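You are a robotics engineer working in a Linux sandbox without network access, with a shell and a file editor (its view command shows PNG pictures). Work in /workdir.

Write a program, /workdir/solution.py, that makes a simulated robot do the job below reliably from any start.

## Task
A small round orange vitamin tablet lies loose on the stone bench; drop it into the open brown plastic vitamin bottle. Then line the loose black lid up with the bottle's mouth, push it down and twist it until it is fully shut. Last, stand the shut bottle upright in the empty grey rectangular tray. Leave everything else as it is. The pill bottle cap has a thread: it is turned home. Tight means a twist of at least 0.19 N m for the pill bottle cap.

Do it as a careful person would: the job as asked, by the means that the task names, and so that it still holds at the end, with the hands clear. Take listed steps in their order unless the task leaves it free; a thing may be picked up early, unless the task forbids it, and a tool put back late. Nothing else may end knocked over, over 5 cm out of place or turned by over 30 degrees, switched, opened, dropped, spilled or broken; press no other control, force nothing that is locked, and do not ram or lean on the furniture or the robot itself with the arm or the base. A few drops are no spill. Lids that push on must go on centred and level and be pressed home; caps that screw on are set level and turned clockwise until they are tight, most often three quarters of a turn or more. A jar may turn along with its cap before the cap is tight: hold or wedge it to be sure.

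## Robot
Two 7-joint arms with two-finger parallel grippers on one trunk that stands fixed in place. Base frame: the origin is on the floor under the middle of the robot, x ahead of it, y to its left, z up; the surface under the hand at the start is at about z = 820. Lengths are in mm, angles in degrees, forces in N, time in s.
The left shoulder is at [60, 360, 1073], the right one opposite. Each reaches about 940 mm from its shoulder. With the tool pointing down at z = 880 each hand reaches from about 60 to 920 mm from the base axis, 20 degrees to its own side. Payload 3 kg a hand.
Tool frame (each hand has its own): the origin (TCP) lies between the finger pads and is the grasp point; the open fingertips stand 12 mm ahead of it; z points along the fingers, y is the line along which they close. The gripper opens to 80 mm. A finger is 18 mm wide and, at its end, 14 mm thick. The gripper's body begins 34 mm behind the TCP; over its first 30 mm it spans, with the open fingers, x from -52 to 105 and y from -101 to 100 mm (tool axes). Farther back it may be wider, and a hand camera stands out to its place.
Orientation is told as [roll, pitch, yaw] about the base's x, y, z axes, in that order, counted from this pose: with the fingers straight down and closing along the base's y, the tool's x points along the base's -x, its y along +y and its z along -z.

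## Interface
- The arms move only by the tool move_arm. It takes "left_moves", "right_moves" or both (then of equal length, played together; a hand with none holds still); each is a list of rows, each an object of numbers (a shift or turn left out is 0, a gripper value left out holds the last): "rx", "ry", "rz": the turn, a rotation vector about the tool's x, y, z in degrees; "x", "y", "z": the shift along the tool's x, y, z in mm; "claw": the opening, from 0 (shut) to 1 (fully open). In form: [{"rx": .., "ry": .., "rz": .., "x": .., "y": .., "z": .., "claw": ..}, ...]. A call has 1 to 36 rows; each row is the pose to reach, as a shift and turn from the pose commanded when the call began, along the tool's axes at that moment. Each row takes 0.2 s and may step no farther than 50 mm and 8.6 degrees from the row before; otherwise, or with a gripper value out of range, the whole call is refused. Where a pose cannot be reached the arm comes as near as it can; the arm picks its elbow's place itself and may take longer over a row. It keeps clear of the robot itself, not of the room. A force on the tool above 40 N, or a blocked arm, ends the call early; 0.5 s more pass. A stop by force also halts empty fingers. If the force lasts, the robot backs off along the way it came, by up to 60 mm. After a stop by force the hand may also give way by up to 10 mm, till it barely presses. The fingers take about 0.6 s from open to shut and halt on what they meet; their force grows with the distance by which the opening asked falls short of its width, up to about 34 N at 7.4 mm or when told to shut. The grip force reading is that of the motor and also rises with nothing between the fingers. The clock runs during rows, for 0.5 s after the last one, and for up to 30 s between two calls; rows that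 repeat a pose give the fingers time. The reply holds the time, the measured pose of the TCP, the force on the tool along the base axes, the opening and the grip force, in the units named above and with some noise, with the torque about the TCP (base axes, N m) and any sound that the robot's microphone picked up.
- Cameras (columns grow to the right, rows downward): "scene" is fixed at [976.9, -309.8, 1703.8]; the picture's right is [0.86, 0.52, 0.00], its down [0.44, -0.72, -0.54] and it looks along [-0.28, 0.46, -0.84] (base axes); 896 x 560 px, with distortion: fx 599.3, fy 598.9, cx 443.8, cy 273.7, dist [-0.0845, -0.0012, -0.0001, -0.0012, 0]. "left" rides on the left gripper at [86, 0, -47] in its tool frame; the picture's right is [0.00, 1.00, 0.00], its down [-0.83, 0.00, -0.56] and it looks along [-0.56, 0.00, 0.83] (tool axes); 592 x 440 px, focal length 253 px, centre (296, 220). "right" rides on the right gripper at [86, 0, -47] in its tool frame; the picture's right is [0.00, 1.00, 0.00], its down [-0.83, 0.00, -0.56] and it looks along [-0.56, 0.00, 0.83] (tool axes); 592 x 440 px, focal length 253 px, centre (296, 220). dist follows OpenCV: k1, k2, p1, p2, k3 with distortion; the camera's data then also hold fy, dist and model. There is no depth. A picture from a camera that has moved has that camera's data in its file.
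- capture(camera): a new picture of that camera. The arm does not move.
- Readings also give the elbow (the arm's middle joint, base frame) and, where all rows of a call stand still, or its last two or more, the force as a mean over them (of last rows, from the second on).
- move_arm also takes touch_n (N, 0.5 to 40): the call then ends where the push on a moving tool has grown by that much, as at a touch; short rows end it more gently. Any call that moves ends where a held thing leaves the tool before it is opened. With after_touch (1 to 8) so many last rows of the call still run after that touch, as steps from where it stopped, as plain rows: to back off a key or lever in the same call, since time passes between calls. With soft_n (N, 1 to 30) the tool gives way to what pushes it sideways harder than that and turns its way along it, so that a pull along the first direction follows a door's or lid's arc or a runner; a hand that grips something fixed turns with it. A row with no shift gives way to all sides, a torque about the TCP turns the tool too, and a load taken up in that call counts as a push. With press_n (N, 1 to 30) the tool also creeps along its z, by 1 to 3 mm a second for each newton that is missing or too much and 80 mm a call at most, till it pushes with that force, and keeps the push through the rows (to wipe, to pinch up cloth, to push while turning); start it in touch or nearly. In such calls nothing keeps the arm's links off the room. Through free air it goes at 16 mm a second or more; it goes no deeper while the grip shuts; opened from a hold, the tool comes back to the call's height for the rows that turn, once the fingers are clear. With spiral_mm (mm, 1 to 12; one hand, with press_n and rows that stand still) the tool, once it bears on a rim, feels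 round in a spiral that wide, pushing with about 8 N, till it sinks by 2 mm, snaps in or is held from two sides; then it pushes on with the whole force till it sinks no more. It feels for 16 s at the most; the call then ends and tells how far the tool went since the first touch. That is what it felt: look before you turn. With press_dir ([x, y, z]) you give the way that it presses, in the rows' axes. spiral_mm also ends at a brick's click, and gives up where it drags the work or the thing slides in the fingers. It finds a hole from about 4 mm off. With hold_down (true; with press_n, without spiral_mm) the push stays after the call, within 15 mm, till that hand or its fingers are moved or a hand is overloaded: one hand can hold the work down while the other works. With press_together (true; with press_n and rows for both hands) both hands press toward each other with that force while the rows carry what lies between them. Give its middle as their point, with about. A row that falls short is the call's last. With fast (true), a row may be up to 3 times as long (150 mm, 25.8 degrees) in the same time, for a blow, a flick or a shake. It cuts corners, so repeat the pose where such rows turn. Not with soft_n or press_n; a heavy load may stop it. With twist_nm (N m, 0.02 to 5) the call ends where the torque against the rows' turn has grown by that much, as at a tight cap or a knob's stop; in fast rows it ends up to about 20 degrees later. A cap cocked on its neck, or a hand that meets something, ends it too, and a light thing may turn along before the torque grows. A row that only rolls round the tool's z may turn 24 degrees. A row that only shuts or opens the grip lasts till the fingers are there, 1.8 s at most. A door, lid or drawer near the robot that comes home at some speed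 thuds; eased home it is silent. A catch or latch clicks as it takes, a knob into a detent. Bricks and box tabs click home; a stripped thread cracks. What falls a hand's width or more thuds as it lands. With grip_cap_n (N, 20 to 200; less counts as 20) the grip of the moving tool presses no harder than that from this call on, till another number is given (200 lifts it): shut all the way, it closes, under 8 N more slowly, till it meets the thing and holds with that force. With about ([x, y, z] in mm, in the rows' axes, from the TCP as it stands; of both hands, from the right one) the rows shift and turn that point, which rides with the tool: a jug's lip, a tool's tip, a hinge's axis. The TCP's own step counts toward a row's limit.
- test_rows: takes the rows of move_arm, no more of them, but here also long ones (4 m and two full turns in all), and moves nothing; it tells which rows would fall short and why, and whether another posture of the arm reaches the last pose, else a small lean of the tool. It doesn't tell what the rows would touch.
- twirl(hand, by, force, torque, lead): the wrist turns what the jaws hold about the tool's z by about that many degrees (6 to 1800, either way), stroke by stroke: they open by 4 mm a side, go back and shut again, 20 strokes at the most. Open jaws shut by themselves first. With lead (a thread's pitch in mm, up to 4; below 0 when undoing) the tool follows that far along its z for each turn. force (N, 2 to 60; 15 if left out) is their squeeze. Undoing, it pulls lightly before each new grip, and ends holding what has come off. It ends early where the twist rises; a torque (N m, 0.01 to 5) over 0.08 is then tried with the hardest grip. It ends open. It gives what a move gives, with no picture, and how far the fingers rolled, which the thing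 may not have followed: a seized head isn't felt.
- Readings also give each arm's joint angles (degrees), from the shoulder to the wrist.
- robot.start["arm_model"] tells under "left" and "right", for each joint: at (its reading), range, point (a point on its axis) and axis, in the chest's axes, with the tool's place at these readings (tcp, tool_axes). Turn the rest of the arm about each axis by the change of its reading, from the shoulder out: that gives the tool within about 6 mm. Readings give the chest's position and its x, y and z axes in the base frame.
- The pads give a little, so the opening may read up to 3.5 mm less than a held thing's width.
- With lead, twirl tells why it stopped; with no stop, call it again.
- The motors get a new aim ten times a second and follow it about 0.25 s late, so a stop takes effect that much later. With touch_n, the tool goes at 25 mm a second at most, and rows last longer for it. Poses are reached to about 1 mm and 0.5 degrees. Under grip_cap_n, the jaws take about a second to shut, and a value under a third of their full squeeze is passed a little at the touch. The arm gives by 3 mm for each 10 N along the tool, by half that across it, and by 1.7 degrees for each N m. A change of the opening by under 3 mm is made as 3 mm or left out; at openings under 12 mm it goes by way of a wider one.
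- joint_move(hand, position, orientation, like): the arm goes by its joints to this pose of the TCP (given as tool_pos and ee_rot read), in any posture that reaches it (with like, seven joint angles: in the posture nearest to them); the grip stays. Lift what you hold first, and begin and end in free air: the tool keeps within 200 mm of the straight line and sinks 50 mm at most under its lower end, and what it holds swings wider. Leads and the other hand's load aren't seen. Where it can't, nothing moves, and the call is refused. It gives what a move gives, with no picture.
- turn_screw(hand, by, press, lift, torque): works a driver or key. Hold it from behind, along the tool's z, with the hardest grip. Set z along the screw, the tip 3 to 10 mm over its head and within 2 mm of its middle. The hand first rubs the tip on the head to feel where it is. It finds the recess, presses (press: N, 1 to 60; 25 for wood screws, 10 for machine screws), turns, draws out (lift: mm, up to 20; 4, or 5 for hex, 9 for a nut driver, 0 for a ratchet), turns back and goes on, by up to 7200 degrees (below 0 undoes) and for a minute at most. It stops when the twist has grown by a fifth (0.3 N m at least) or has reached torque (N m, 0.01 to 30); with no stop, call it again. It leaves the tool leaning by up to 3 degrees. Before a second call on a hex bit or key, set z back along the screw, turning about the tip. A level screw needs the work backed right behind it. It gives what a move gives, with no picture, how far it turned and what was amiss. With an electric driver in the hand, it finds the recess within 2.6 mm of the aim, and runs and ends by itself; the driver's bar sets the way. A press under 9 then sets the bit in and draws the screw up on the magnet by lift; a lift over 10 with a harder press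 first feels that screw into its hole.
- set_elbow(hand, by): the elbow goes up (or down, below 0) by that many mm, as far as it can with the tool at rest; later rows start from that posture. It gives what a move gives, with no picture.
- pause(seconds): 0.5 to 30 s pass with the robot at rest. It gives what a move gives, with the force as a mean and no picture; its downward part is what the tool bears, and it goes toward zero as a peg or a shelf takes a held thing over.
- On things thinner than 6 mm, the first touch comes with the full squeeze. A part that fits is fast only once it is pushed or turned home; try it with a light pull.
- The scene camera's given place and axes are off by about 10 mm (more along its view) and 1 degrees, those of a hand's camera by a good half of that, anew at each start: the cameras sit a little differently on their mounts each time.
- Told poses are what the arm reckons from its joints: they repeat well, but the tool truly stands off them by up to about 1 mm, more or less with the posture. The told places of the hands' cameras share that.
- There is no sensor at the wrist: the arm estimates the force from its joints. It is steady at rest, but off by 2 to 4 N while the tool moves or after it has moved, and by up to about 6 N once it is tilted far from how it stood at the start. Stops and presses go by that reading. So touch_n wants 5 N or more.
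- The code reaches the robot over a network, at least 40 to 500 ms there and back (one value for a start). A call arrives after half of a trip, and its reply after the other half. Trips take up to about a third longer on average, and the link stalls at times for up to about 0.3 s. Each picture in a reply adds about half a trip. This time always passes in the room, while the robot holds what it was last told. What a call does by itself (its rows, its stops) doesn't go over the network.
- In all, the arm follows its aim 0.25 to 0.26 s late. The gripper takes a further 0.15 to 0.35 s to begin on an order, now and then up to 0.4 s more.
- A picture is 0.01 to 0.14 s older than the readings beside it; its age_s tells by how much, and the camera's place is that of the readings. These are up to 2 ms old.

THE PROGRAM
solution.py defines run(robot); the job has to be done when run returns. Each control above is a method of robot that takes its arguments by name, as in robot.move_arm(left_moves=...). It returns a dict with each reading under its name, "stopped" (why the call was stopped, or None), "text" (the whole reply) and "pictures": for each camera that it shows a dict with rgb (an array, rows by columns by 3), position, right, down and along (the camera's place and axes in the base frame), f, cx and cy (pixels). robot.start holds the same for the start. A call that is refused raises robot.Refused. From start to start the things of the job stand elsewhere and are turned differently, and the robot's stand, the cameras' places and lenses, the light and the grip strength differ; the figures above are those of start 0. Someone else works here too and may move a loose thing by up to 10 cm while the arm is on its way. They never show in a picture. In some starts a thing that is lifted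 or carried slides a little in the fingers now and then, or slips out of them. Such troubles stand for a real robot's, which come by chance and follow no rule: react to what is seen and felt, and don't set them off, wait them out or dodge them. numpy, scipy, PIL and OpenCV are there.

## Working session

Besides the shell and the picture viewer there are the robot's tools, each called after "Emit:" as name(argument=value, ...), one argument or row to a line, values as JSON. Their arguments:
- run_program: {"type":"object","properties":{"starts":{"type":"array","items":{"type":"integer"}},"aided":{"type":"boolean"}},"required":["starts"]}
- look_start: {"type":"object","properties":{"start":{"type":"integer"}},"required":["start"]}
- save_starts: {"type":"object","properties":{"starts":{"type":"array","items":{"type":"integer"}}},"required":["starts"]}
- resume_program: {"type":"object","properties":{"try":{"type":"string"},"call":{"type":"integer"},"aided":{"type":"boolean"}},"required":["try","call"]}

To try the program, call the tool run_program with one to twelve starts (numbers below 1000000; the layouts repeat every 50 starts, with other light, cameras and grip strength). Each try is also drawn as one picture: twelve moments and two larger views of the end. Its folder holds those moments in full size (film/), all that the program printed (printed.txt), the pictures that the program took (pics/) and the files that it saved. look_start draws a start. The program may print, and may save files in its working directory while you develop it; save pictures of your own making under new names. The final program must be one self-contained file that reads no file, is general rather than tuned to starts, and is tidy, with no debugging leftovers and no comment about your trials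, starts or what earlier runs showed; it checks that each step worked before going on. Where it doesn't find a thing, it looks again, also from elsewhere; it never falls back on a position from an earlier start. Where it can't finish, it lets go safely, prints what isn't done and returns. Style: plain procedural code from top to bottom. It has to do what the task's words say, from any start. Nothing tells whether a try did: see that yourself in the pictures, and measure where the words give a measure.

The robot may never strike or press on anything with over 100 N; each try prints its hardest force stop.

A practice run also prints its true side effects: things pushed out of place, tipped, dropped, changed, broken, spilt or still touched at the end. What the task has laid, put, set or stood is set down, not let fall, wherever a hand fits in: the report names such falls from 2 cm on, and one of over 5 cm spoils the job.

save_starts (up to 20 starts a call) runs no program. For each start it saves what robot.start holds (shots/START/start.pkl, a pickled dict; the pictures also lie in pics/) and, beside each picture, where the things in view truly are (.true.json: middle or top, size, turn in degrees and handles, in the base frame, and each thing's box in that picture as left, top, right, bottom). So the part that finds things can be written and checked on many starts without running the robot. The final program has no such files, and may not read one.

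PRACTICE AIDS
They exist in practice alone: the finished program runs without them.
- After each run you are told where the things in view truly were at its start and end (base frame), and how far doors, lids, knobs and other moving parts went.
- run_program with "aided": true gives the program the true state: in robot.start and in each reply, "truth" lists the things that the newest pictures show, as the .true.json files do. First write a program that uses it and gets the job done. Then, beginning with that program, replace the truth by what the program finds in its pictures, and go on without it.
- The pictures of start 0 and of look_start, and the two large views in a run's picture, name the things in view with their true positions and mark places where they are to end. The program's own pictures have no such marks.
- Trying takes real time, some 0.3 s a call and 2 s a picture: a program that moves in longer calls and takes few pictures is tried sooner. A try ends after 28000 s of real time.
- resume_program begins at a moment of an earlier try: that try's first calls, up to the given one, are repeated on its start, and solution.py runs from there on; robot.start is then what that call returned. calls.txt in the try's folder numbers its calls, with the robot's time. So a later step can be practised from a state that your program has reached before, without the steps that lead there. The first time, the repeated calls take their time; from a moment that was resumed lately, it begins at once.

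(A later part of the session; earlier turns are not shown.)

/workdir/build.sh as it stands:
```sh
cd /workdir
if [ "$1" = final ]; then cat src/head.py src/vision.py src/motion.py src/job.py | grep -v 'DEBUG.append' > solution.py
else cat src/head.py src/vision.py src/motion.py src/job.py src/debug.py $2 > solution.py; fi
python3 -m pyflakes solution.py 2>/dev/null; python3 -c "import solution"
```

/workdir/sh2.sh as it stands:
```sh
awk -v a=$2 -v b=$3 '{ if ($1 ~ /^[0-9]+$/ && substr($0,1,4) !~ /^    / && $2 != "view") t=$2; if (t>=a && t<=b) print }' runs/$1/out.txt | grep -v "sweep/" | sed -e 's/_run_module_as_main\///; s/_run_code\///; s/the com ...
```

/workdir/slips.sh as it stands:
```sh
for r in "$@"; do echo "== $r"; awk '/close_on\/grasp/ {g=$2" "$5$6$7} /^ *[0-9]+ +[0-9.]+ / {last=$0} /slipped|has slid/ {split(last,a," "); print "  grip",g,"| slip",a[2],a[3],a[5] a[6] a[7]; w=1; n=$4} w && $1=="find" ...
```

Emit:
run_program(
  starts=[160,163,164,118,119,200,201,202,203,204,205,206],
)

```text
start 160: the program ran to its end; ended at 341 s after 183 calls; force stops 0; side effects: none; picture: runs/037_start160/film.png
truly, at the start (base frame, mm): chewable tablet middle [574.0, -243.0, 823.0], turned -26.0 degrees; pill bottle middle [757.0, 10.0, 860.0], turned -114.0 degrees; unit2 drawer3 in tray top [689.0, 348.0, 824.0], turned 26.0 degrees; drawer tray middle [689.0, 348.0, 837.0], turned 26.0 degrees; pill bottle cap middle [680.0, 80.0, 828.0], turned 90.0 degrees; serum bottle dropper middle [910.0, -360.0, 893.0], turned -100.0 degrees; ring middle [888.0, 359.0, 828.0], turned 90.0 degrees; bangle middle [912.0, 302.0, 831.0], turned 90.0 degrees; serum bottle middle [910.0, -360.0, 852.0], turned -100.0 degrees; trinket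 dish middle [910.0, 330.0, 829.0], turned 94.0 degrees; ring middle [923.0, 369.0, 828.0], turned 90.0 degrees; face cloth middle [938.0, -178.0, 823.0], its own corners [[1044.0, -274.0, 823.0], [1036.0, -77.0, 823.0], [837.0, -84.0, 823.0], [846.0, -282.0, 823.0]], 100% lying open
truly, at the end (base frame, mm): pill bottle middle [690.0, 349.0, 864.0], turned -141.0 degrees; unit2 drawer3 in tray top [689.0, 348.0, 824.0], turned 26.0 degrees; pill bottle cap middle [690.0, 349.0, 899.0], turned -105.0 degrees; drawer tray middle [689.0, 348.0, 837.0], turned 26.0 degrees
truly, parts that move: cosmetics fridge door turns from 0 (shut) to 110 (open) degrees: 0 at the start, 0 to 0 on the way, 0 at the end; face care drawer slides from 0 (shut) to 390 (open) mm: 0 at the start, 0 to 0 on the way, 0 at the end; steamer switch turns from -10 (shut) to 10 (open) degrees: -10 at the start, -10 to -10 on the way, -10 at the end; ultrasonic start button slides from 0 (shut) to 3 (open) mm: -0 at the start, -0 to -0 on the way, -0 at the end; lipstick drawer slides from 0 (shut) to 390 (open) mm: 0 at the start, 0 to 0 on the way, 0 at the end; hand care drawer slides from 0 (shut) to 390 (open) mm: 0 at the start, 0 to 0 on the way, 0 at the end; wax heat dial turns from 0 (shut) to 160 (open) degrees: 0 at the start, 0 to 0 on the way, 0 at the end; wax warmer lid turns from 0 (shut) to 105 (open) degrees: -0 at the start, -0 to -0 on the way, -0 at the end
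245 ['stopped in row 4 (left hand): the held thing left the tool; the commanded pose is now the measured one']
245 Setback: the bottle slipped out of the fingers
341 The shut bottle stands in the tray with the tablet in it.

start 163: the program ran to its end; ended at 205 s after 130 calls; force stops 0; side effects: none; picture: runs/037_start163/film.png
truly, at the start (base frame, mm): chewable tablet middle [797.0, -395.0, 823.0], turned -118.0 degrees; pill bottle middle [648.0, -110.0, 860.0], turned 120.0 degrees; unit2 drawer3 in tray top [651.0, 331.0, 824.0], turned 124.0 degrees; drawer tray middle [651.0, 331.0, 837.0], turned 124.0 degrees; pill bottle cap middle [680.0, 30.0, 828.0], turned 90.0 degrees; serum bottle dropper middle [910.0, -410.0, 893.0], turned -100.0 degrees
truly, at the end (base frame, mm): pill bottle middle [652.0, 331.0, 864.0], turned 108.0 degrees; unit2 drawer3 in tray top [651.0, 331.0, 824.0], turned 124.0 degrees; pill bottle cap middle [652.0, 331.0, 899.0], turned -99.0 degrees; drawer tray middle [651.0, 331.0, 837.0], turned 124.0 degrees
truly, parts that move: face care drawer slides from 0 (shut) to 390 (open) mm: 0 at the start, 0 to 0 on the way, 0 at the end; cosmetics fridge door turns from 0 (shut) to 110 (open) degrees: 0 at the start, 0 to 0 on the way, 0 at the end; hand care drawer slides from 0 (shut) to 390 (open) mm: 0 at the start, 0 to 0 on the way, 0 at the end; steamer switch turns from -10 (shut) to 10 (open) degrees: -10 at the start, -10 to -10 on the way, -10 at the end; lipstick drawer slides from 0 (shut) to 390 (open) mm: 0 at the start, 0 to 0 on the way, 0 at the end; ultrasonic start button slides from 0 (shut) to 3 (open) mm: -0 at the start, -0 to -0 on the way, -0 at the end; steamer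 lid turns from 0 (shut) to 105 (open) degrees: -0 at the start, -0 to -0 on the way, -0 at the end; mask drawer slides from 0 (shut) to 390 (open) mm: 0 at the start, 0 to 0 on the way, 0 at the end
205 The shut bottle stands in the tray with the tablet in it.

start 164: the program ran to its end; ended at 284 s after 178 calls; force stops 0; side effects: none; picture: runs/037_start164/film.png
truly, at the start (base frame, mm): chewable tablet middle [642.0, -53.0, 823.0], turned 6.0 degrees; pill bottle middle [803.0, -225.0, 860.0], turned -43.0 degrees; unit2 drawer3 in tray top [724.0, 367.0, 824.0], turned -55.0 degrees; pill bottle cap middle [730.0, 80.0, 828.0], turned 90.0 degrees; drawer tray middle [724.0, 367.0, 837.0], turned -55.0 degrees
truly, at the end (base frame, mm): pill bottle middle [725.0, 368.0, 864.0], turned -106.0 degrees; unit2 drawer3 in tray top [724.0, 367.0, 824.0], turned -55.0 degrees; pill bottle cap middle [725.0, 368.0, 899.0], turned -139.0 degrees; drawer tray middle [724.0, 367.0, 837.0], turned -55.0 degrees
truly, parts that move: face care drawer slides from 0 (shut) to 390 (open) mm: 0 at the start, 0 to 0 on the way, 0 at the end; cosmetics fridge door turns from 0 (shut) to 110 (open) degrees: 0 at the start, 0 to 0 on the way, 0 at the end; lipstick drawer slides from 0 (shut) to 390 (open) mm: 0 at the start, 0 to 0 on the way, 0 at the end; hand care drawer slides from 0 (shut) to 390 (open) mm: 0 at the start, 0 to 0 on the way, 0 at the end; steamer switch turns from -10 (shut) to 10 (open) degrees: -10 at the start, -10 to -10 on the way, -10 at the end; wax heat dial turns from 0 (shut) to 160 (open) degrees: 0 at the start, 0 to 0 on the way, 0 at the end; foot care drawer slides from 0 (shut) to 390 (open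) mm: 0 at the start, 0 to 0 on the way, 0 at the end; ultrasonic start button slides from 0 (shut) to 3 (open) mm: -0 at the start, -0 to -0 on the way, -0 at the end
284 The shut bottle stands in the tray with the tablet in it.

start 118: the program ran to its end; ended at 274 s after 181 calls; force stops 0; side effects: none; picture: runs/037_start118/film.png
truly, at the start (base frame, mm): chewable tablet middle [825.0, -343.0, 823.0], turned -25.0 degrees; pill bottle middle [719.0, -159.0, 860.0], turned -160.0 degrees; unit2 drawer3 in tray top [621.0, 305.0, 824.0], turned -171.0 degrees; pill bottle cap middle [680.0, 130.0, 828.0], turned 90.0 degrees; drawer tray middle [621.0, 305.0, 837.0], turned -171.0 degrees; wax pot middle [910.0, 150.0, 856.0], turned -90.0 degrees
truly, at the end (base frame, mm): pill bottle middle [621.0, 306.0, 864.0], turned -172.0 degrees; unit2 drawer3 in tray top [621.0, 305.0, 824.0], turned -171.0 degrees; pill bottle cap middle [621.0, 306.0, 899.0], turned -112.0 degrees; drawer tray middle [621.0, 305.0, 837.0], turned -171.0 degrees
truly, parts that move: cosmetics fridge door turns from 0 (shut) to 110 (open) degrees: 0 at the start, 0 to 0 on the way, 0 at the end; face care drawer slides from 0 (shut) to 390 (open) mm: 0 at the start, 0 to 0 on the way, 0 at the end; ultrasonic start button slides from 0 (shut) to 3 (open) mm: -0 at the start, -0 to -0 on the way, -0 at the end; hand care drawer slides from 0 (shut) to 390 (open) mm: 0 at the start, 0 to 0 on the way, 0 at the end; wax heat dial turns from 0 (shut) to 160 (open) degrees: 0 at the start, 0 to 0 on the way, 0 at the end; steamer switch turns from -10 (shut) to 10 (open) degrees: -10 at the start, -10 to -10 on the way, -10 at the end; steamer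 lid turns from 0 (shut) to 105 (open) degrees: -0 at the start, -0 to -0 on the way, -0 at the end; foot care drawer slides from 0 (shut) to 390 (open) mm: 0 at the start, 0 to 0 on the way, 0 at the end
52 ['stopped in row 3 (right hand): the held thing left the tool; the commanded pose is now the measured one']
52 Setback: the bottle slipped out of the fingers
274 The shut bottle stands in the tray with the tablet in it.

start 119: the program ran to its end; ended at 243 s after 145 calls; force stops 0; side effects: none; picture: runs/037_start119/film.png
truly, at the start (base frame, mm): chewable tablet middle [612.0, -136.0, 823.0], turned 76.0 degrees; pill bottle middle [723.0, -129.0, 860.0], turned 83.0 degrees; unit2 drawer3 in tray top [656.0, 251.0, 824.0], turned 84.0 degrees; drawer tray middle [656.0, 251.0, 837.0], turned 84.0 degrees; pill bottle cap middle [680.0, 30.0, 828.0], turned 90.0 degrees; serum bottle dropper middle [910.0, -410.0, 893.0], turned -100.0 degrees; ring middle [888.0, 309.0, 828.0], turned 90.0 degrees; bangle middle [912.0, 252.0, 831.0], turned 90.0 degrees
truly, at the end (base frame, mm): pill bottle middle [657.0, 252.0, 864.0], turned 64.0 degrees; unit2 drawer3 in tray top [656.0, 251.0, 824.0], turned 84.0 degrees; pill bottle cap middle [657.0, 252.0, 899.0], turned -101.0 degrees; drawer tray middle [656.0, 251.0, 837.0], turned 84.0 degrees
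truly, parts that move: face care drawer slides from 0 (shut) to 390 (open) mm: 0 at the start, 0 to 0 on the way, 0 at the end; cosmetics fridge door turns from 0 (shut) to 110 (open) degrees: 0 at the start, 0 to 0 on the way, 0 at the end; hand care drawer slides from 0 (shut) to 390 (open) mm: 0 at the start, 0 to 0 on the way, 0 at the end; steamer switch turns from -10 (shut) to 10 (open) degrees: -10 at the start, -10 to -10 on the way, -10 at the end; lipstick drawer slides from 0 (shut) to 390 (open) mm: 0 at the start, 0 to 0 on the way, 0 at the end; ultrasonic start button slides from 0 (shut) to 3 (open) mm: -0 at the start, -0 to -0 on the way, -0 at the end; wax heat dial turns from 0 (shut) to 160 (open) degrees: 0 at the start, 0 to 0 on the way, 0 at the end; foot care drawer slides from 0 (shut) to 390 (open) mm: 0 at the start, 0 to 0 on the way, 0 at the end
243 The shut bottle stands in the tray with the tablet in it.

start 200: the program ran to its end; ended at 378 s after 207 calls; force stops 0; side effects: none; picture: runs/037_start200/film.png
truly, at the start (base frame, mm): chewable tablet middle [752.0, -198.0, 823.0], turned 65.0 degrees; pill bottle middle [842.0, 38.0, 860.0], turned 172.0 degrees; unit2 drawer3 in tray top [769.0, 433.0, 824.0], turned 35.0 degrees; pill bottle cap middle [730.0, 80.0, 828.0], turned 90.0 degrees
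truly, at the end (base frame, mm): pill bottle middle [770.0, 431.0, 864.0], turned 45.0 degrees; unit2 drawer3 in tray top [769.0, 433.0, 824.0], turned 35.0 degrees; pill bottle cap middle [770.0, 431.0, 899.0], turned 161.0 degrees; drawer tray middle [769.0, 433.0, 837.0], turned 35.0 degrees
truly, parts that move: face care drawer slides from 0 (shut) to 390 (open) mm: 0 at the start, 0 to 0 on the way, 0 at the end; cosmetics fridge door turns from 0 (shut) to 110 (open) degrees: 0 at the start, 0 to 0 on the way, 0 at the end; lipstick drawer slides from 0 (shut) to 390 (open) mm: 0 at the start, 0 to 0 on the way, 0 at the end; hand care drawer slides from 0 (shut) to 390 (open) mm: 0 at the start, 0 to 0 on the way, 0 at the end; wax heat dial turns from 0 (shut) to 160 (open) degrees: 0 at the start, 0 to 0 on the way, 0 at the end; wax warmer lid turns from 0 (shut) to 105 (open) degrees: -0 at the start, -0 to -0 on the way, -0 at the end; steamer switch turns from -10 (shut) to 10 (open) degrees: -10 at the start, -10 to -10 on the way, -10 at the end; foot care drawer slides from 0 (shut) to 390 (open) mm: 0 at the start, 0 to 0 on the way, 0 at the end
378 The shut bottle stands in the tray with the tablet in it.

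start 201: the program ran to its end; ended at 229 s after 129 calls; force stops 0; side effects: none; picture: runs/037_start201/film.png
truly, at the start (base frame, mm): chewable tablet middle [578.0, -367.0, 823.0], turned 59.0 degrees; pill bottle middle [618.0, -62.0, 860.0], turned 104.0 degrees; unit2 drawer3 in tray top [745.0, 449.0, 824.0], turned -3.0 degrees; drawer tray middle [745.0, 449.0, 837.0], turned -3.0 degrees; pill bottle cap middle [680.0, 80.0, 828.0], turned 90.0 degrees; ring middle [888.0, 359.0, 828.0], turned 90.0 degrees
truly, at the end (base frame, mm): pill bottle middle [744.0, 449.0, 864.0], turned 81.0 degrees; unit2 drawer3 in tray top [745.0, 449.0, 824.0], turned -3.0 degrees; pill bottle cap middle [744.0, 449.0, 899.0], turned -108.0 degrees; drawer tray middle [745.0, 449.0, 837.0], turned -3.0 degrees
truly, parts that move: cosmetics fridge door turns from 0 (shut) to 110 (open) degrees: 0 at the start, 0 to 0 on the way, 0 at the end; face care drawer slides from 0 (shut) to 390 (open) mm: 0 at the start, 0 to 0 on the way, 0 at the end; steamer switch turns from -10 (shut) to 10 (open) degrees: -10 at the start, -10 to -10 on the way, -10 at the end; ultrasonic start button slides from 0 (shut) to 3 (open) mm: -0 at the start, -0 to -0 on the way, -0 at the end; lipstick drawer slides from 0 (shut) to 390 (open) mm: 0 at the start, 0 to 0 on the way, 0 at the end; hand care drawer slides from 0 (shut) to 390 (open) mm: 0 at the start, 0 to 0 on the way, 0 at the end; wax heat dial turns from 0 (shut) to 160 (open) degrees: 0 at the start, 0 to 0 on the way, 0 at the end; mask drawer slides from 0 (shut) to 390 (open) mm: 0 at the start, 0 to 0 on the way, 0 at the end
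229 The shut bottle stands in the tray with the tablet in it.

start 202: the program ran to its end; ended at 222 s after 134 calls; force stops 0; side effects: none; picture: runs/037_start202/film.png
truly, at the start (base frame, mm): chewable tablet middle [837.0, -372.0, 823.0], turned -121.0 degrees; pill bottle middle [639.0, -111.0, 860.0], turned 70.0 degrees; unit2 drawer3 in tray top [708.0, 462.0, 824.0], turned -73.0 degrees; pill bottle cap middle [680.0, 80.0, 828.0], turned 90.0 degrees; serum bottle dropper middle [910.0, -360.0, 893.0], turned -100.0 degrees; wax pot middle [910.0, 100.0, 856.0], turned -90.0 degrees; wax spatula middle [910.0, 190.0, 821.0], turned 93.0 degrees; serum bottle middle [910.0, -360.0, 852.0], turned -100.0 degrees; bangle middle [912.0, 302.0, 831.0], turned 90.0 degrees; drawer tray middle [708.0, 462.0, 837.0], turned -73.0 degrees; ring middle [888.0, 359.0, 828.0], turned 90.0 degrees; trinket dish middle [910.0, 330.0, 829.0], turned 94.0 degrees
truly, at the end (base frame, mm): pill bottle middle [710.0, 461.0, 864.0], turned 44.0 degrees; unit2 drawer3 in tray top [708.0, 462.0, 824.0], turned -73.0 degrees; pill bottle cap middle [710.0, 461.0, 899.0], turned -113.0 degrees; drawer tray middle [708.0, 462.0, 837.0], turned -73.0 degrees
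truly, parts that move: cosmetics fridge door turns from 0 (shut) to 110 (open) degrees: 0 at the start, 0 to 0 on the way, 0 at the end; face care drawer slides from 0 (shut) to 390 (open) mm: 0 at the start, 0 to 0 on the way, 0 at the end; steamer switch turns from -10 (shut) to 10 (open) degrees: -10 at the start, -10 to -10 on the way, -10 at the end; lipstick drawer slides from 0 (shut) to 390 (open) mm: 0 at the start, 0 to 0 on the way, 0 at the end; hand care drawer slides from 0 (shut) to 390 (open) mm: 0 at the start, 0 to 0 on the way, 0 at the end; ultrasonic start button slides from 0 (shut) to 3 (open) mm: -0 at the start, -0 to -0 on the way, -0 at the end; wax heat dial turns from 0 (shut) to 160 (open) degrees: 0 at the start, 0 to 0 on the way, 0 at the end; steamer lid turns from 0 (shut) to 105 (open) degrees: -0 at the start, -0 to -0 on the way, -0 at the end
222 The shut bottle stands in the tray with the tablet in it.

start 203: the program ran to its end; ended at 242 s after 156 calls; force stops 0; side effects: none; picture: runs/037_start203/film.png
truly, at the start (base frame, mm): chewable tablet middle [831.0, -488.0, 823.0], turned -148.0 degrees; pill bottle middle [830.0, -154.0, 860.0], turned -17.0 degrees; unit2 drawer3 in tray top [701.0, 186.0, 824.0], turned -169.0 degrees; drawer tray middle [701.0, 186.0, 837.0], turned -169.0 degrees; pill bottle cap middle [730.0, 30.0, 828.0], turned 90.0 degrees; wax pot middle [960.0, 50.0, 856.0], turned -90.0 degrees; wax spatula middle [960.0, 140.0, 821.0], turned 93.0 degrees; bangle middle [962.0, 252.0, 831.0], turned 90.0 degrees
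truly, at the end (base frame, mm): pill bottle middle [702.0, 186.0, 864.0], turned -46.0 degrees; unit2 drawer3 in tray top [701.0, 186.0, 824.0], turned -169.0 degrees; pill bottle cap middle [702.0, 186.0, 899.0], turned -87.0 degrees; drawer tray middle [701.0, 186.0, 837.0], turned -169.0 degrees
truly, parts that move: face care drawer slides from 0 (shut) to 390 (open) mm: 0 at the start, 0 to 0 on the way, 0 at the end; hand care drawer slides from 0 (shut) to 390 (open) mm: 0 at the start, 0 to 0 on the way, 0 at the end; lipstick drawer slides from 0 (shut) to 390 (open) mm: 0 at the start, 0 to 0 on the way, 0 at the end; steamer switch turns from -10 (shut) to 10 (open) degrees: -10 at the start, -10 to -10 on the way, -10 at the end; wax heat dial turns from 0 (shut) to 160 (open) degrees: 0 at the start, 0 to 0 on the way, 0 at the end; wax warmer lid turns from 0 (shut) to 105 (open) degrees: -0 at the start, -0 to -0 on the way, -0 at the end; foot care drawer slides from 0 (shut) to 390 (open) mm: 0 at the start, 0 to 0 on the way, 0 at the end; cosmetics fridge door turns from 0 (shut) to 110 (open) degrees: 0 at the start, 0 to 0 on the way, 0 at the end
242 The shut bottle stands in the tray with the tablet in it.

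start 204: the program ran to its end; ended at 246 s after 158 calls; force stops 0; side effects: none; picture: runs/037_start204/film.png
truly, at the start (base frame, mm): chewable tablet middle [767.0, -217.0, 823.0], turned -91.0 degrees; pill bottle middle [585.0, -114.0, 860.0], turned -100.0 degrees; unit2 drawer3 in tray top [694.0, 490.0, 824.0], turned -93.0 degrees; pill bottle cap middle [680.0, 130.0, 828.0], turned 90.0 degrees; drawer tray middle [694.0, 490.0, 837.0], turned -93.0 degrees; serum bottle dropper middle [910.0, -310.0, 893.0], turned -100.0 degrees; serum bottle middle [910.0, -310.0, 852.0], turned -100.0 degrees
truly, at the end (base frame, mm): pill bottle middle [695.0, 489.0, 864.0], turned -138.0 degrees; unit2 drawer3 in tray top [694.0, 490.0, 824.0], turned -93.0 degrees; pill bottle cap middle [695.0, 489.0, 899.0], turned -130.0 degrees; drawer tray middle [694.0, 490.0, 837.0], turned -93.0 degrees
truly, parts that move: cosmetics fridge door turns from 0 (shut) to 110 (open) degrees: 0 at the start, 0 to 0 on the way, 0 at the end; face care drawer slides from 0 (shut) to 390 (open) mm: 0 at the start, 0 to 0 on the way, 0 at the end; ultrasonic start button slides from 0 (shut) to 3 (open) mm: -0 at the start, -0 to -0 on the way, -0 at the end; hand care drawer slides from 0 (shut) to 390 (open) mm: 0 at the start, 0 to 0 on the way, 0 at the end; wax heat dial turns from 0 (shut) to 160 (open) degrees: 0 at the start, 0 to 0 on the way, 0 at the end; steamer switch turns from -10 (shut) to 10 (open) degrees: -10 at the start, -10 to -10 on the way, -10 at the end; steamer lid turns from 0 (shut) to 105 (open) degrees: -0 at the start, -0 to -0 on the way, -0 at the end; foot care drawer slides from 0 (shut) to 390 (open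) mm: 0 at the start, 0 to 0 on the way, 0 at the end
84 ['heard: thud']
246 The shut bottle stands in the tray with the tablet in it.

start 205: the program ran to its end; ended at 199 s after 128 calls; force stops 0; side effects: none; picture: runs/037_start205/film.png
truly, at the start (base frame, mm): chewable tablet middle [573.0, -390.0, 823.0], turned 158.0 degrees; pill bottle middle [632.0, -110.0, 860.0], turned -63.0 degrees; unit2 drawer3 in tray top [669.0, 255.0, 824.0], turned 51.0 degrees; drawer tray middle [669.0, 255.0, 837.0], turned 51.0 degrees; pill bottle cap middle [680.0, 80.0, 828.0], turned 90.0 degrees; serum bottle dropper middle [910.0, -360.0, 893.0], turned -100.0 degrees
truly, at the end (base frame, mm): pill bottle middle [669.0, 256.0, 864.0], turned -76.0 degrees; unit2 drawer3 in tray top [669.0, 255.0, 824.0], turned 51.0 degrees; pill bottle cap middle [669.0, 256.0, 899.0], turned -124.0 degrees; drawer tray middle [669.0, 255.0, 837.0], turned 51.0 degrees
truly, parts that move: cosmetics fridge door turns from 0 (shut) to 110 (open) degrees: 0 at the start, 0 to 0 on the way, 0 at the end; face care drawer slides from 0 (shut) to 390 (open) mm: 0 at the start, 0 to 0 on the way, 0 at the end; steamer switch turns from -10 (shut) to 10 (open) degrees: -10 at the start, -10 to -10 on the way, -10 at the end; ultrasonic start button slides from 0 (shut) to 3 (open) mm: -0 at the start, -0 to -0 on the way, -0 at the end; lipstick drawer slides from 0 (shut) to 390 (open) mm: 0 at the start, 0 to 0 on the way, 0 at the end; hand care drawer slides from 0 (shut) to 390 (open) mm: 0 at the start, 0 to 0 on the way, 0 at the end; wax heat dial turns from 0 (shut) to 160 (open) degrees: 0 at the start, 0 to 0 on the way, 0 at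 the end; mask drawer slides from 0 (shut) to 390 (open) mm: 0 at the start, 0 to 0 on the way, 0 at the end
199 The shut bottle stands in the tray with the tablet in it.

start 206: the program ran to its end; ended at 236 s after 145 calls; force stops 0; side effects: none; picture: runs/037_start206/film.png
truly, at the start (base frame, mm): chewable tablet middle [777.0, -377.0, 823.0], turned -85.0 degrees; pill bottle middle [598.0, -196.0, 860.0], turned -89.0 degrees; unit2 drawer3 in tray top [696.0, 217.0, 824.0], turned -69.0 degrees; pill bottle cap middle [680.0, 80.0, 828.0], turned 90.0 degrees; drawer tray middle [696.0, 217.0, 837.0], turned -69.0 degrees; serum bottle dropper middle [910.0, -360.0, 893.0], turned -100.0 degrees; serum bottle middle [910.0, -360.0, 852.0], turned -100.0 degrees
truly, at the end (base frame, mm): pill bottle middle [695.0, 219.0, 864.0], turned -106.0 degrees; unit2 drawer3 in tray top [696.0, 217.0, 824.0], turned -69.0 degrees; pill bottle cap middle [695.0, 219.0, 899.0], turned -96.0 degrees; drawer tray middle [696.0, 217.0, 837.0], turned -69.0 degrees
truly, parts that move: cosmetics fridge door turns from 0 (shut) to 110 (open) degrees: 0 at the start, 0 to 0 on the way, 0 at the end; face care drawer slides from 0 (shut) to 390 (open) mm: 0 at the start, 0 to 0 on the way, 0 at the end; steamer switch turns from -10 (shut) to 10 (open) degrees: -10 at the start, -10 to -10 on the way, -10 at the end; lipstick drawer slides from 0 (shut) to 390 (open) mm: 0 at the start, 0 to 0 on the way, 0 at the end; hand care drawer slides from 0 (shut) to 390 (open) mm: 0 at the start, 0 to 0 on the way, 0 at the end; ultrasonic start button slides from 0 (shut) to 3 (open) mm: -0 at the start, -0 to -0 on the way, -0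 at the end; wax heat dial turns from 0 (shut) to 160 (open) degrees: 0 at the start, 0 to 0 on the way, 0 at the end; steamer lid turns from 0 (shut) to 105 (open) degrees: -0 at the start, -0 to -0 on the way, -0 at the end
236 The shut bottle stands in the tray with the tablet in it.
```

```bash
cd /workdir; cat turned.py; python3 turned.py 037_start160,-114,-141,-105 037_start163,120,108,-99 037_start164,-43,-106,-139 037_start118,-160,-172,-112 037_start119,83,64,-101 037_start200,172,45,161 037_start201,104,81,-108 037_start202,70,44,-113 037_start203,-17,-46,-87 037_start204,-100,-138,-130 037_start205,-63,-76,-124 037_start206,-89,-106,-96; for s in 160 163 164 118 119 200 201 202 203 204 205 206; do echo -n "$s: "; grep "  twist " runs/037_start$s/out.txt | awk '{printf "%s%s ", ($2==3?"| ":""), $3}'; echo; done
```

```text
"""usage: turned.py run bottle0 bottle1 cap1 [cap0] ...: how far the cap was turned on the bottle"""
import sys,re,pickle,numpy as np
for a in sys.argv[1:]:
    run,b0,b1,c1,*c0=a.split(','); b0,b1,c1=map(float,(b0,b1,c1)); c0=float(c0[0]) if c0 else 90
    txt=open(f'runs/{run}/out.txt').read().split('\n')
    rel=c0-b0; y1=None; name=None
    yaw=lambda l: float(re.search(r'\] \[ *(-?[\d.]+)',l).group(1))
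    for l in txt:
        if l.startswith('        find ') and ' in 1 ' in l: name=l.split()[1]
        if 'pick/grasp/set_jaws' in l or 'close_on/grasp/set_jaws' in l: y1=yaw(l); nm=name
        if ('set_down/set_jaws' in l or 'set_down/let_go/set_jaws' in l) and y1 is not None: rel+=(yaw(l)-y1)*{'cap':1,'bottle':-1}.get(nm,0); y1=None
        if 'put_cap_on/set_jaws' in l or 'screw_on/set_jaws' in l: rel+=yaw(l)-y1; break
    print(run,'turned',round((rel-(c1-b1))%360),'twists',' '.join(l.split()[2] for l in txt if l.strip().startswith('twist')))
037_start160 turned 270 twists 0.12 0.1 0.3 0.19 0.21 0.22 0.22 0.28 0.43 0.61 0.7
037_start163 turned 270 twists 0.19 0.14 0.23 0.27 0.34 0.38 0.41 0.58 0.49 0.79
037_start164 turned 273 twists 0.08 0.17 0.09 0.23 0.17 0.24 0.34 0.29 0.41 0.36 0.26 0.27 0.19 0.17 0.44 0.53 0.46 0.53 0.52 0.53 0.36 0.21 0.15 -0.03 0.11 0.6 0.55 0.55
037_start118 turned 277 twists 0.14 0.14 0.09 0.08 0.07 0.19 0.17 0.36 0.71 0.73
037_start119 turned 269 twists 0.14 0.2 0.2 0.34 0.46 0.53 0.42 0.61 0.63
037_start200 turned 270 twists 0.11 0.14 0.17 0.22 0.24 0.26 0.26 0.49 0.39 0.53 0.56 0.3 0.36 0.31 0.28 0.24 0.18 0.26 0.02 0.11 0.1 0.39 0.39 0.34 0.47 0.33 0.19 0.26 0.13 0.04 0.11 0.34 0.38 0.42 0.41 0.52 0.46 0.3 0.27 0.23 0.1 0.1 0.32 0.47 0.53 0.38 0.4 0.47 0.41 0.45 0.48 0.47 0.28 0.26 0.54 0.47 0.68
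037_start201 turned 266 twists 0.1 0.36 0.32 0.39 0.41 0.4 0.41 0.56 0.59 0.55
037_start202 turned 266 twists 0.21 0.18 0.19 0.24 0.3 0.49 0.38 0.27 0.28 0.61 0.61 0.59
037_start203 turned 270 twists 0.17 0.1 0.27 0.32 0.29 0.32 0.4 0.43 0.29 0.22 0.02 0.35 0.79 0.71 0.74
037_start204 turned 268 twists 0.11 0.07 0.17 0.23 0.27 0.19 0.2 0.29 0.27 0.13 0.02 0.2 0.21 0.23 0.68 0.59 0.69
037_start205 turned 270 twists 0.2 0.28 0.14 0.14 0.2 0.38 0.3 0.76 0.73
037_start206 turned 270 twists 0.01 0.15 0.34 0.31 0.26 0.29 0.32 0.54 0.92
160: | 0.12 0.1 0.3 0.19 0.21 0.22 0.22 0.28 0.43 0.61 0.7 
163: | 0.19 0.14 0.23 0.27 0.34 0.38 0.41 0.58 0.49 0.79 
164: | 0.08 0.17 0.09 0.23 0.17 0.24 0.34 0.29 0.41 0.36 0.26 0.27 | 0.19 0.17 0.44 0.53 0.46 0.53 0.52 0.53 0.36 0.21 0.15 -0.03 | 0.11 0.6 0.55 0.55 
118: | 0.14 0.14 0.09 0.08 0.07 0.19 0.17 0.36 0.71 0.73 
119: | 0.14 0.2 0.2 0.34 0.46 0.53 0.42 0.61 0.63 
200: | 0.11 0.14 0.17 0.22 0.24 0.26 0.26 0.49 0.39 0.53 0.56 0.3 | 0.36 0.31 0.28 0.24 0.18 0.26 0.02 0.11 0.1 0.39 0.39 0.34 | 0.47 0.33 0.19 0.26 0.13 0.04 0.11 0.34 0.38 0.42 0.41 0.52 | 0.46 0.3 0.27 0.23 0.1 0.1 0.32 0.47 0.53 0.38 0.4 0.47 | 0.41 0.45 0.48 0.47 0.28 0.26 0.54 0.47 0.68 
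201: | 0.1 0.36 0.32 0.39 0.41 0.4 0.41 0.56 0.59 0.55 
202: | 0.21 0.18 0.19 0.24 0.3 0.49 0.38 0.27 0.28 0.61 0.61 0.59 
203: | 0.17 0.1 0.27 0.32 0.29 0.32 0.4 0.43 0.29 0.22 0.02 0.35 | 0.79 0.71 0.74 
204: | 0.11 0.07 0.17 0.23 0.27 0.19 0.2 0.29 0.27 0.13 0.02 0.2 | 0.21 0.23 0.68 0.59 0.69 
205: | 0.2 0.28 0.14 0.14 0.2 0.38 0.3 0.76 0.73 
206: | 0.01 0.15 0.34 0.31 0.26 0.29 0.32 0.54 0.92 
```

```bash
cd /workdir && sh sh2.sh 037_start200 40 205 120 | grep -v "^            " | grep -v " view " | awk '{ if ($1=="find"||$1=="hold"||$1=="seat") print; else print $1,$2,$3,$4,$5,$6,$7}' | grep -E "find|grasp|set_down/carry|seat" | head -50; grep thud runs/037_start204/out.txt | cut -c1-150; sh slips.sh 037_start160 037_start118
```

```text
        find bottle in 1 -> [842.5  37.8]
        find bottle in 1 -> [842.3  37.8]
29 54.7 close_on/grasp/set_jaws l [842.0, 38.0, 877.6]
32 59.7 shift/set_down/carry l [740.2, -20.2, 885.0]
33 62.2 shift/set_down/carry l [741.0, -20.2, 877.5]
        find tablet in 1 -> [ 752.2 -197.1]
        find tablet in 1 -> [ 752.2 -197.3]
49 89.8 close_on/grasp/set_jaws r [752.3, -197.0, 833.2]
        find bottle in 1 -> [740.  -19.6]
        find tablet in 1 -> None
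        find cap in 1 -> [730.6  79.8]
        find cap in 1 -> [730.8  79.7]
68 120.6 close_on/grasp/set_jaws l [731.1, 79.6, 837.6]
70 126.5 put_cap_on/seat_cap/over_mouth l [739.7, -19.3, 965.1]
        find bottle in 1 -> [740.  -19.9]
73 129.6 put_cap_on/seat_cap/settle l [740.8, -18.9, 919.7]
74 130.8 put_cap_on/seat_cap/settle l [741.1, -19.7, 919.6]
75 132.0 put_cap_on/seat_cap/settle l [739.9, -19.0, 919.9]
76 134.1 put_cap_on/seat_cap l [740.2, -19.2, 916.5]
        seat [-0.4  0.1 -0.8]
77 152.2 put_cap_on/seat_cap l [741.8, -16.9, 907.1]
        seat spiral [  1.2   2.4 -10.2]
        find bottle in 1 -> [741.1 -16.9]
        find bottle in 1 -> [742.1 -17. ]
        find bottle in 1 -> [741.8 -15.8]
97 197.5 tighten_cap/grasp/set_jaws r [742.0, -16.2, 870.0]
 56   83.8 _run_code/drop_tablet/set_jaws r [676.8, -110.7, 919.5] [22.  0.] F[0.3, 1.0, -0.4] w29.9 g0.1 q[ 15  30   8 100  -5  51   3] ['heard: thud
== 037_start160
 grip 243.1 [741.3,10.2,898.7] | slip 244.8 stand_in_tray/carry_low/carry [741.4,10.6,923.9]
 -> find bottle in 10 -> [741.5 11.1]
== 037_start118
 grip 49.9 [720.2,-158.9,877.9] | slip 52.2 shift/carry_low/carry [720.5,-159.2,897.0]
 -> find bottle in 10 -> [ 719.7 -158.8]
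```

```bash
cd /workdir && rm -rf src_bak5 && cp -r src src_bak5 && sh build.sh && df -h . | tail -1
```

```text
/dev/vda        252G  6.0G   76G   8% /
```

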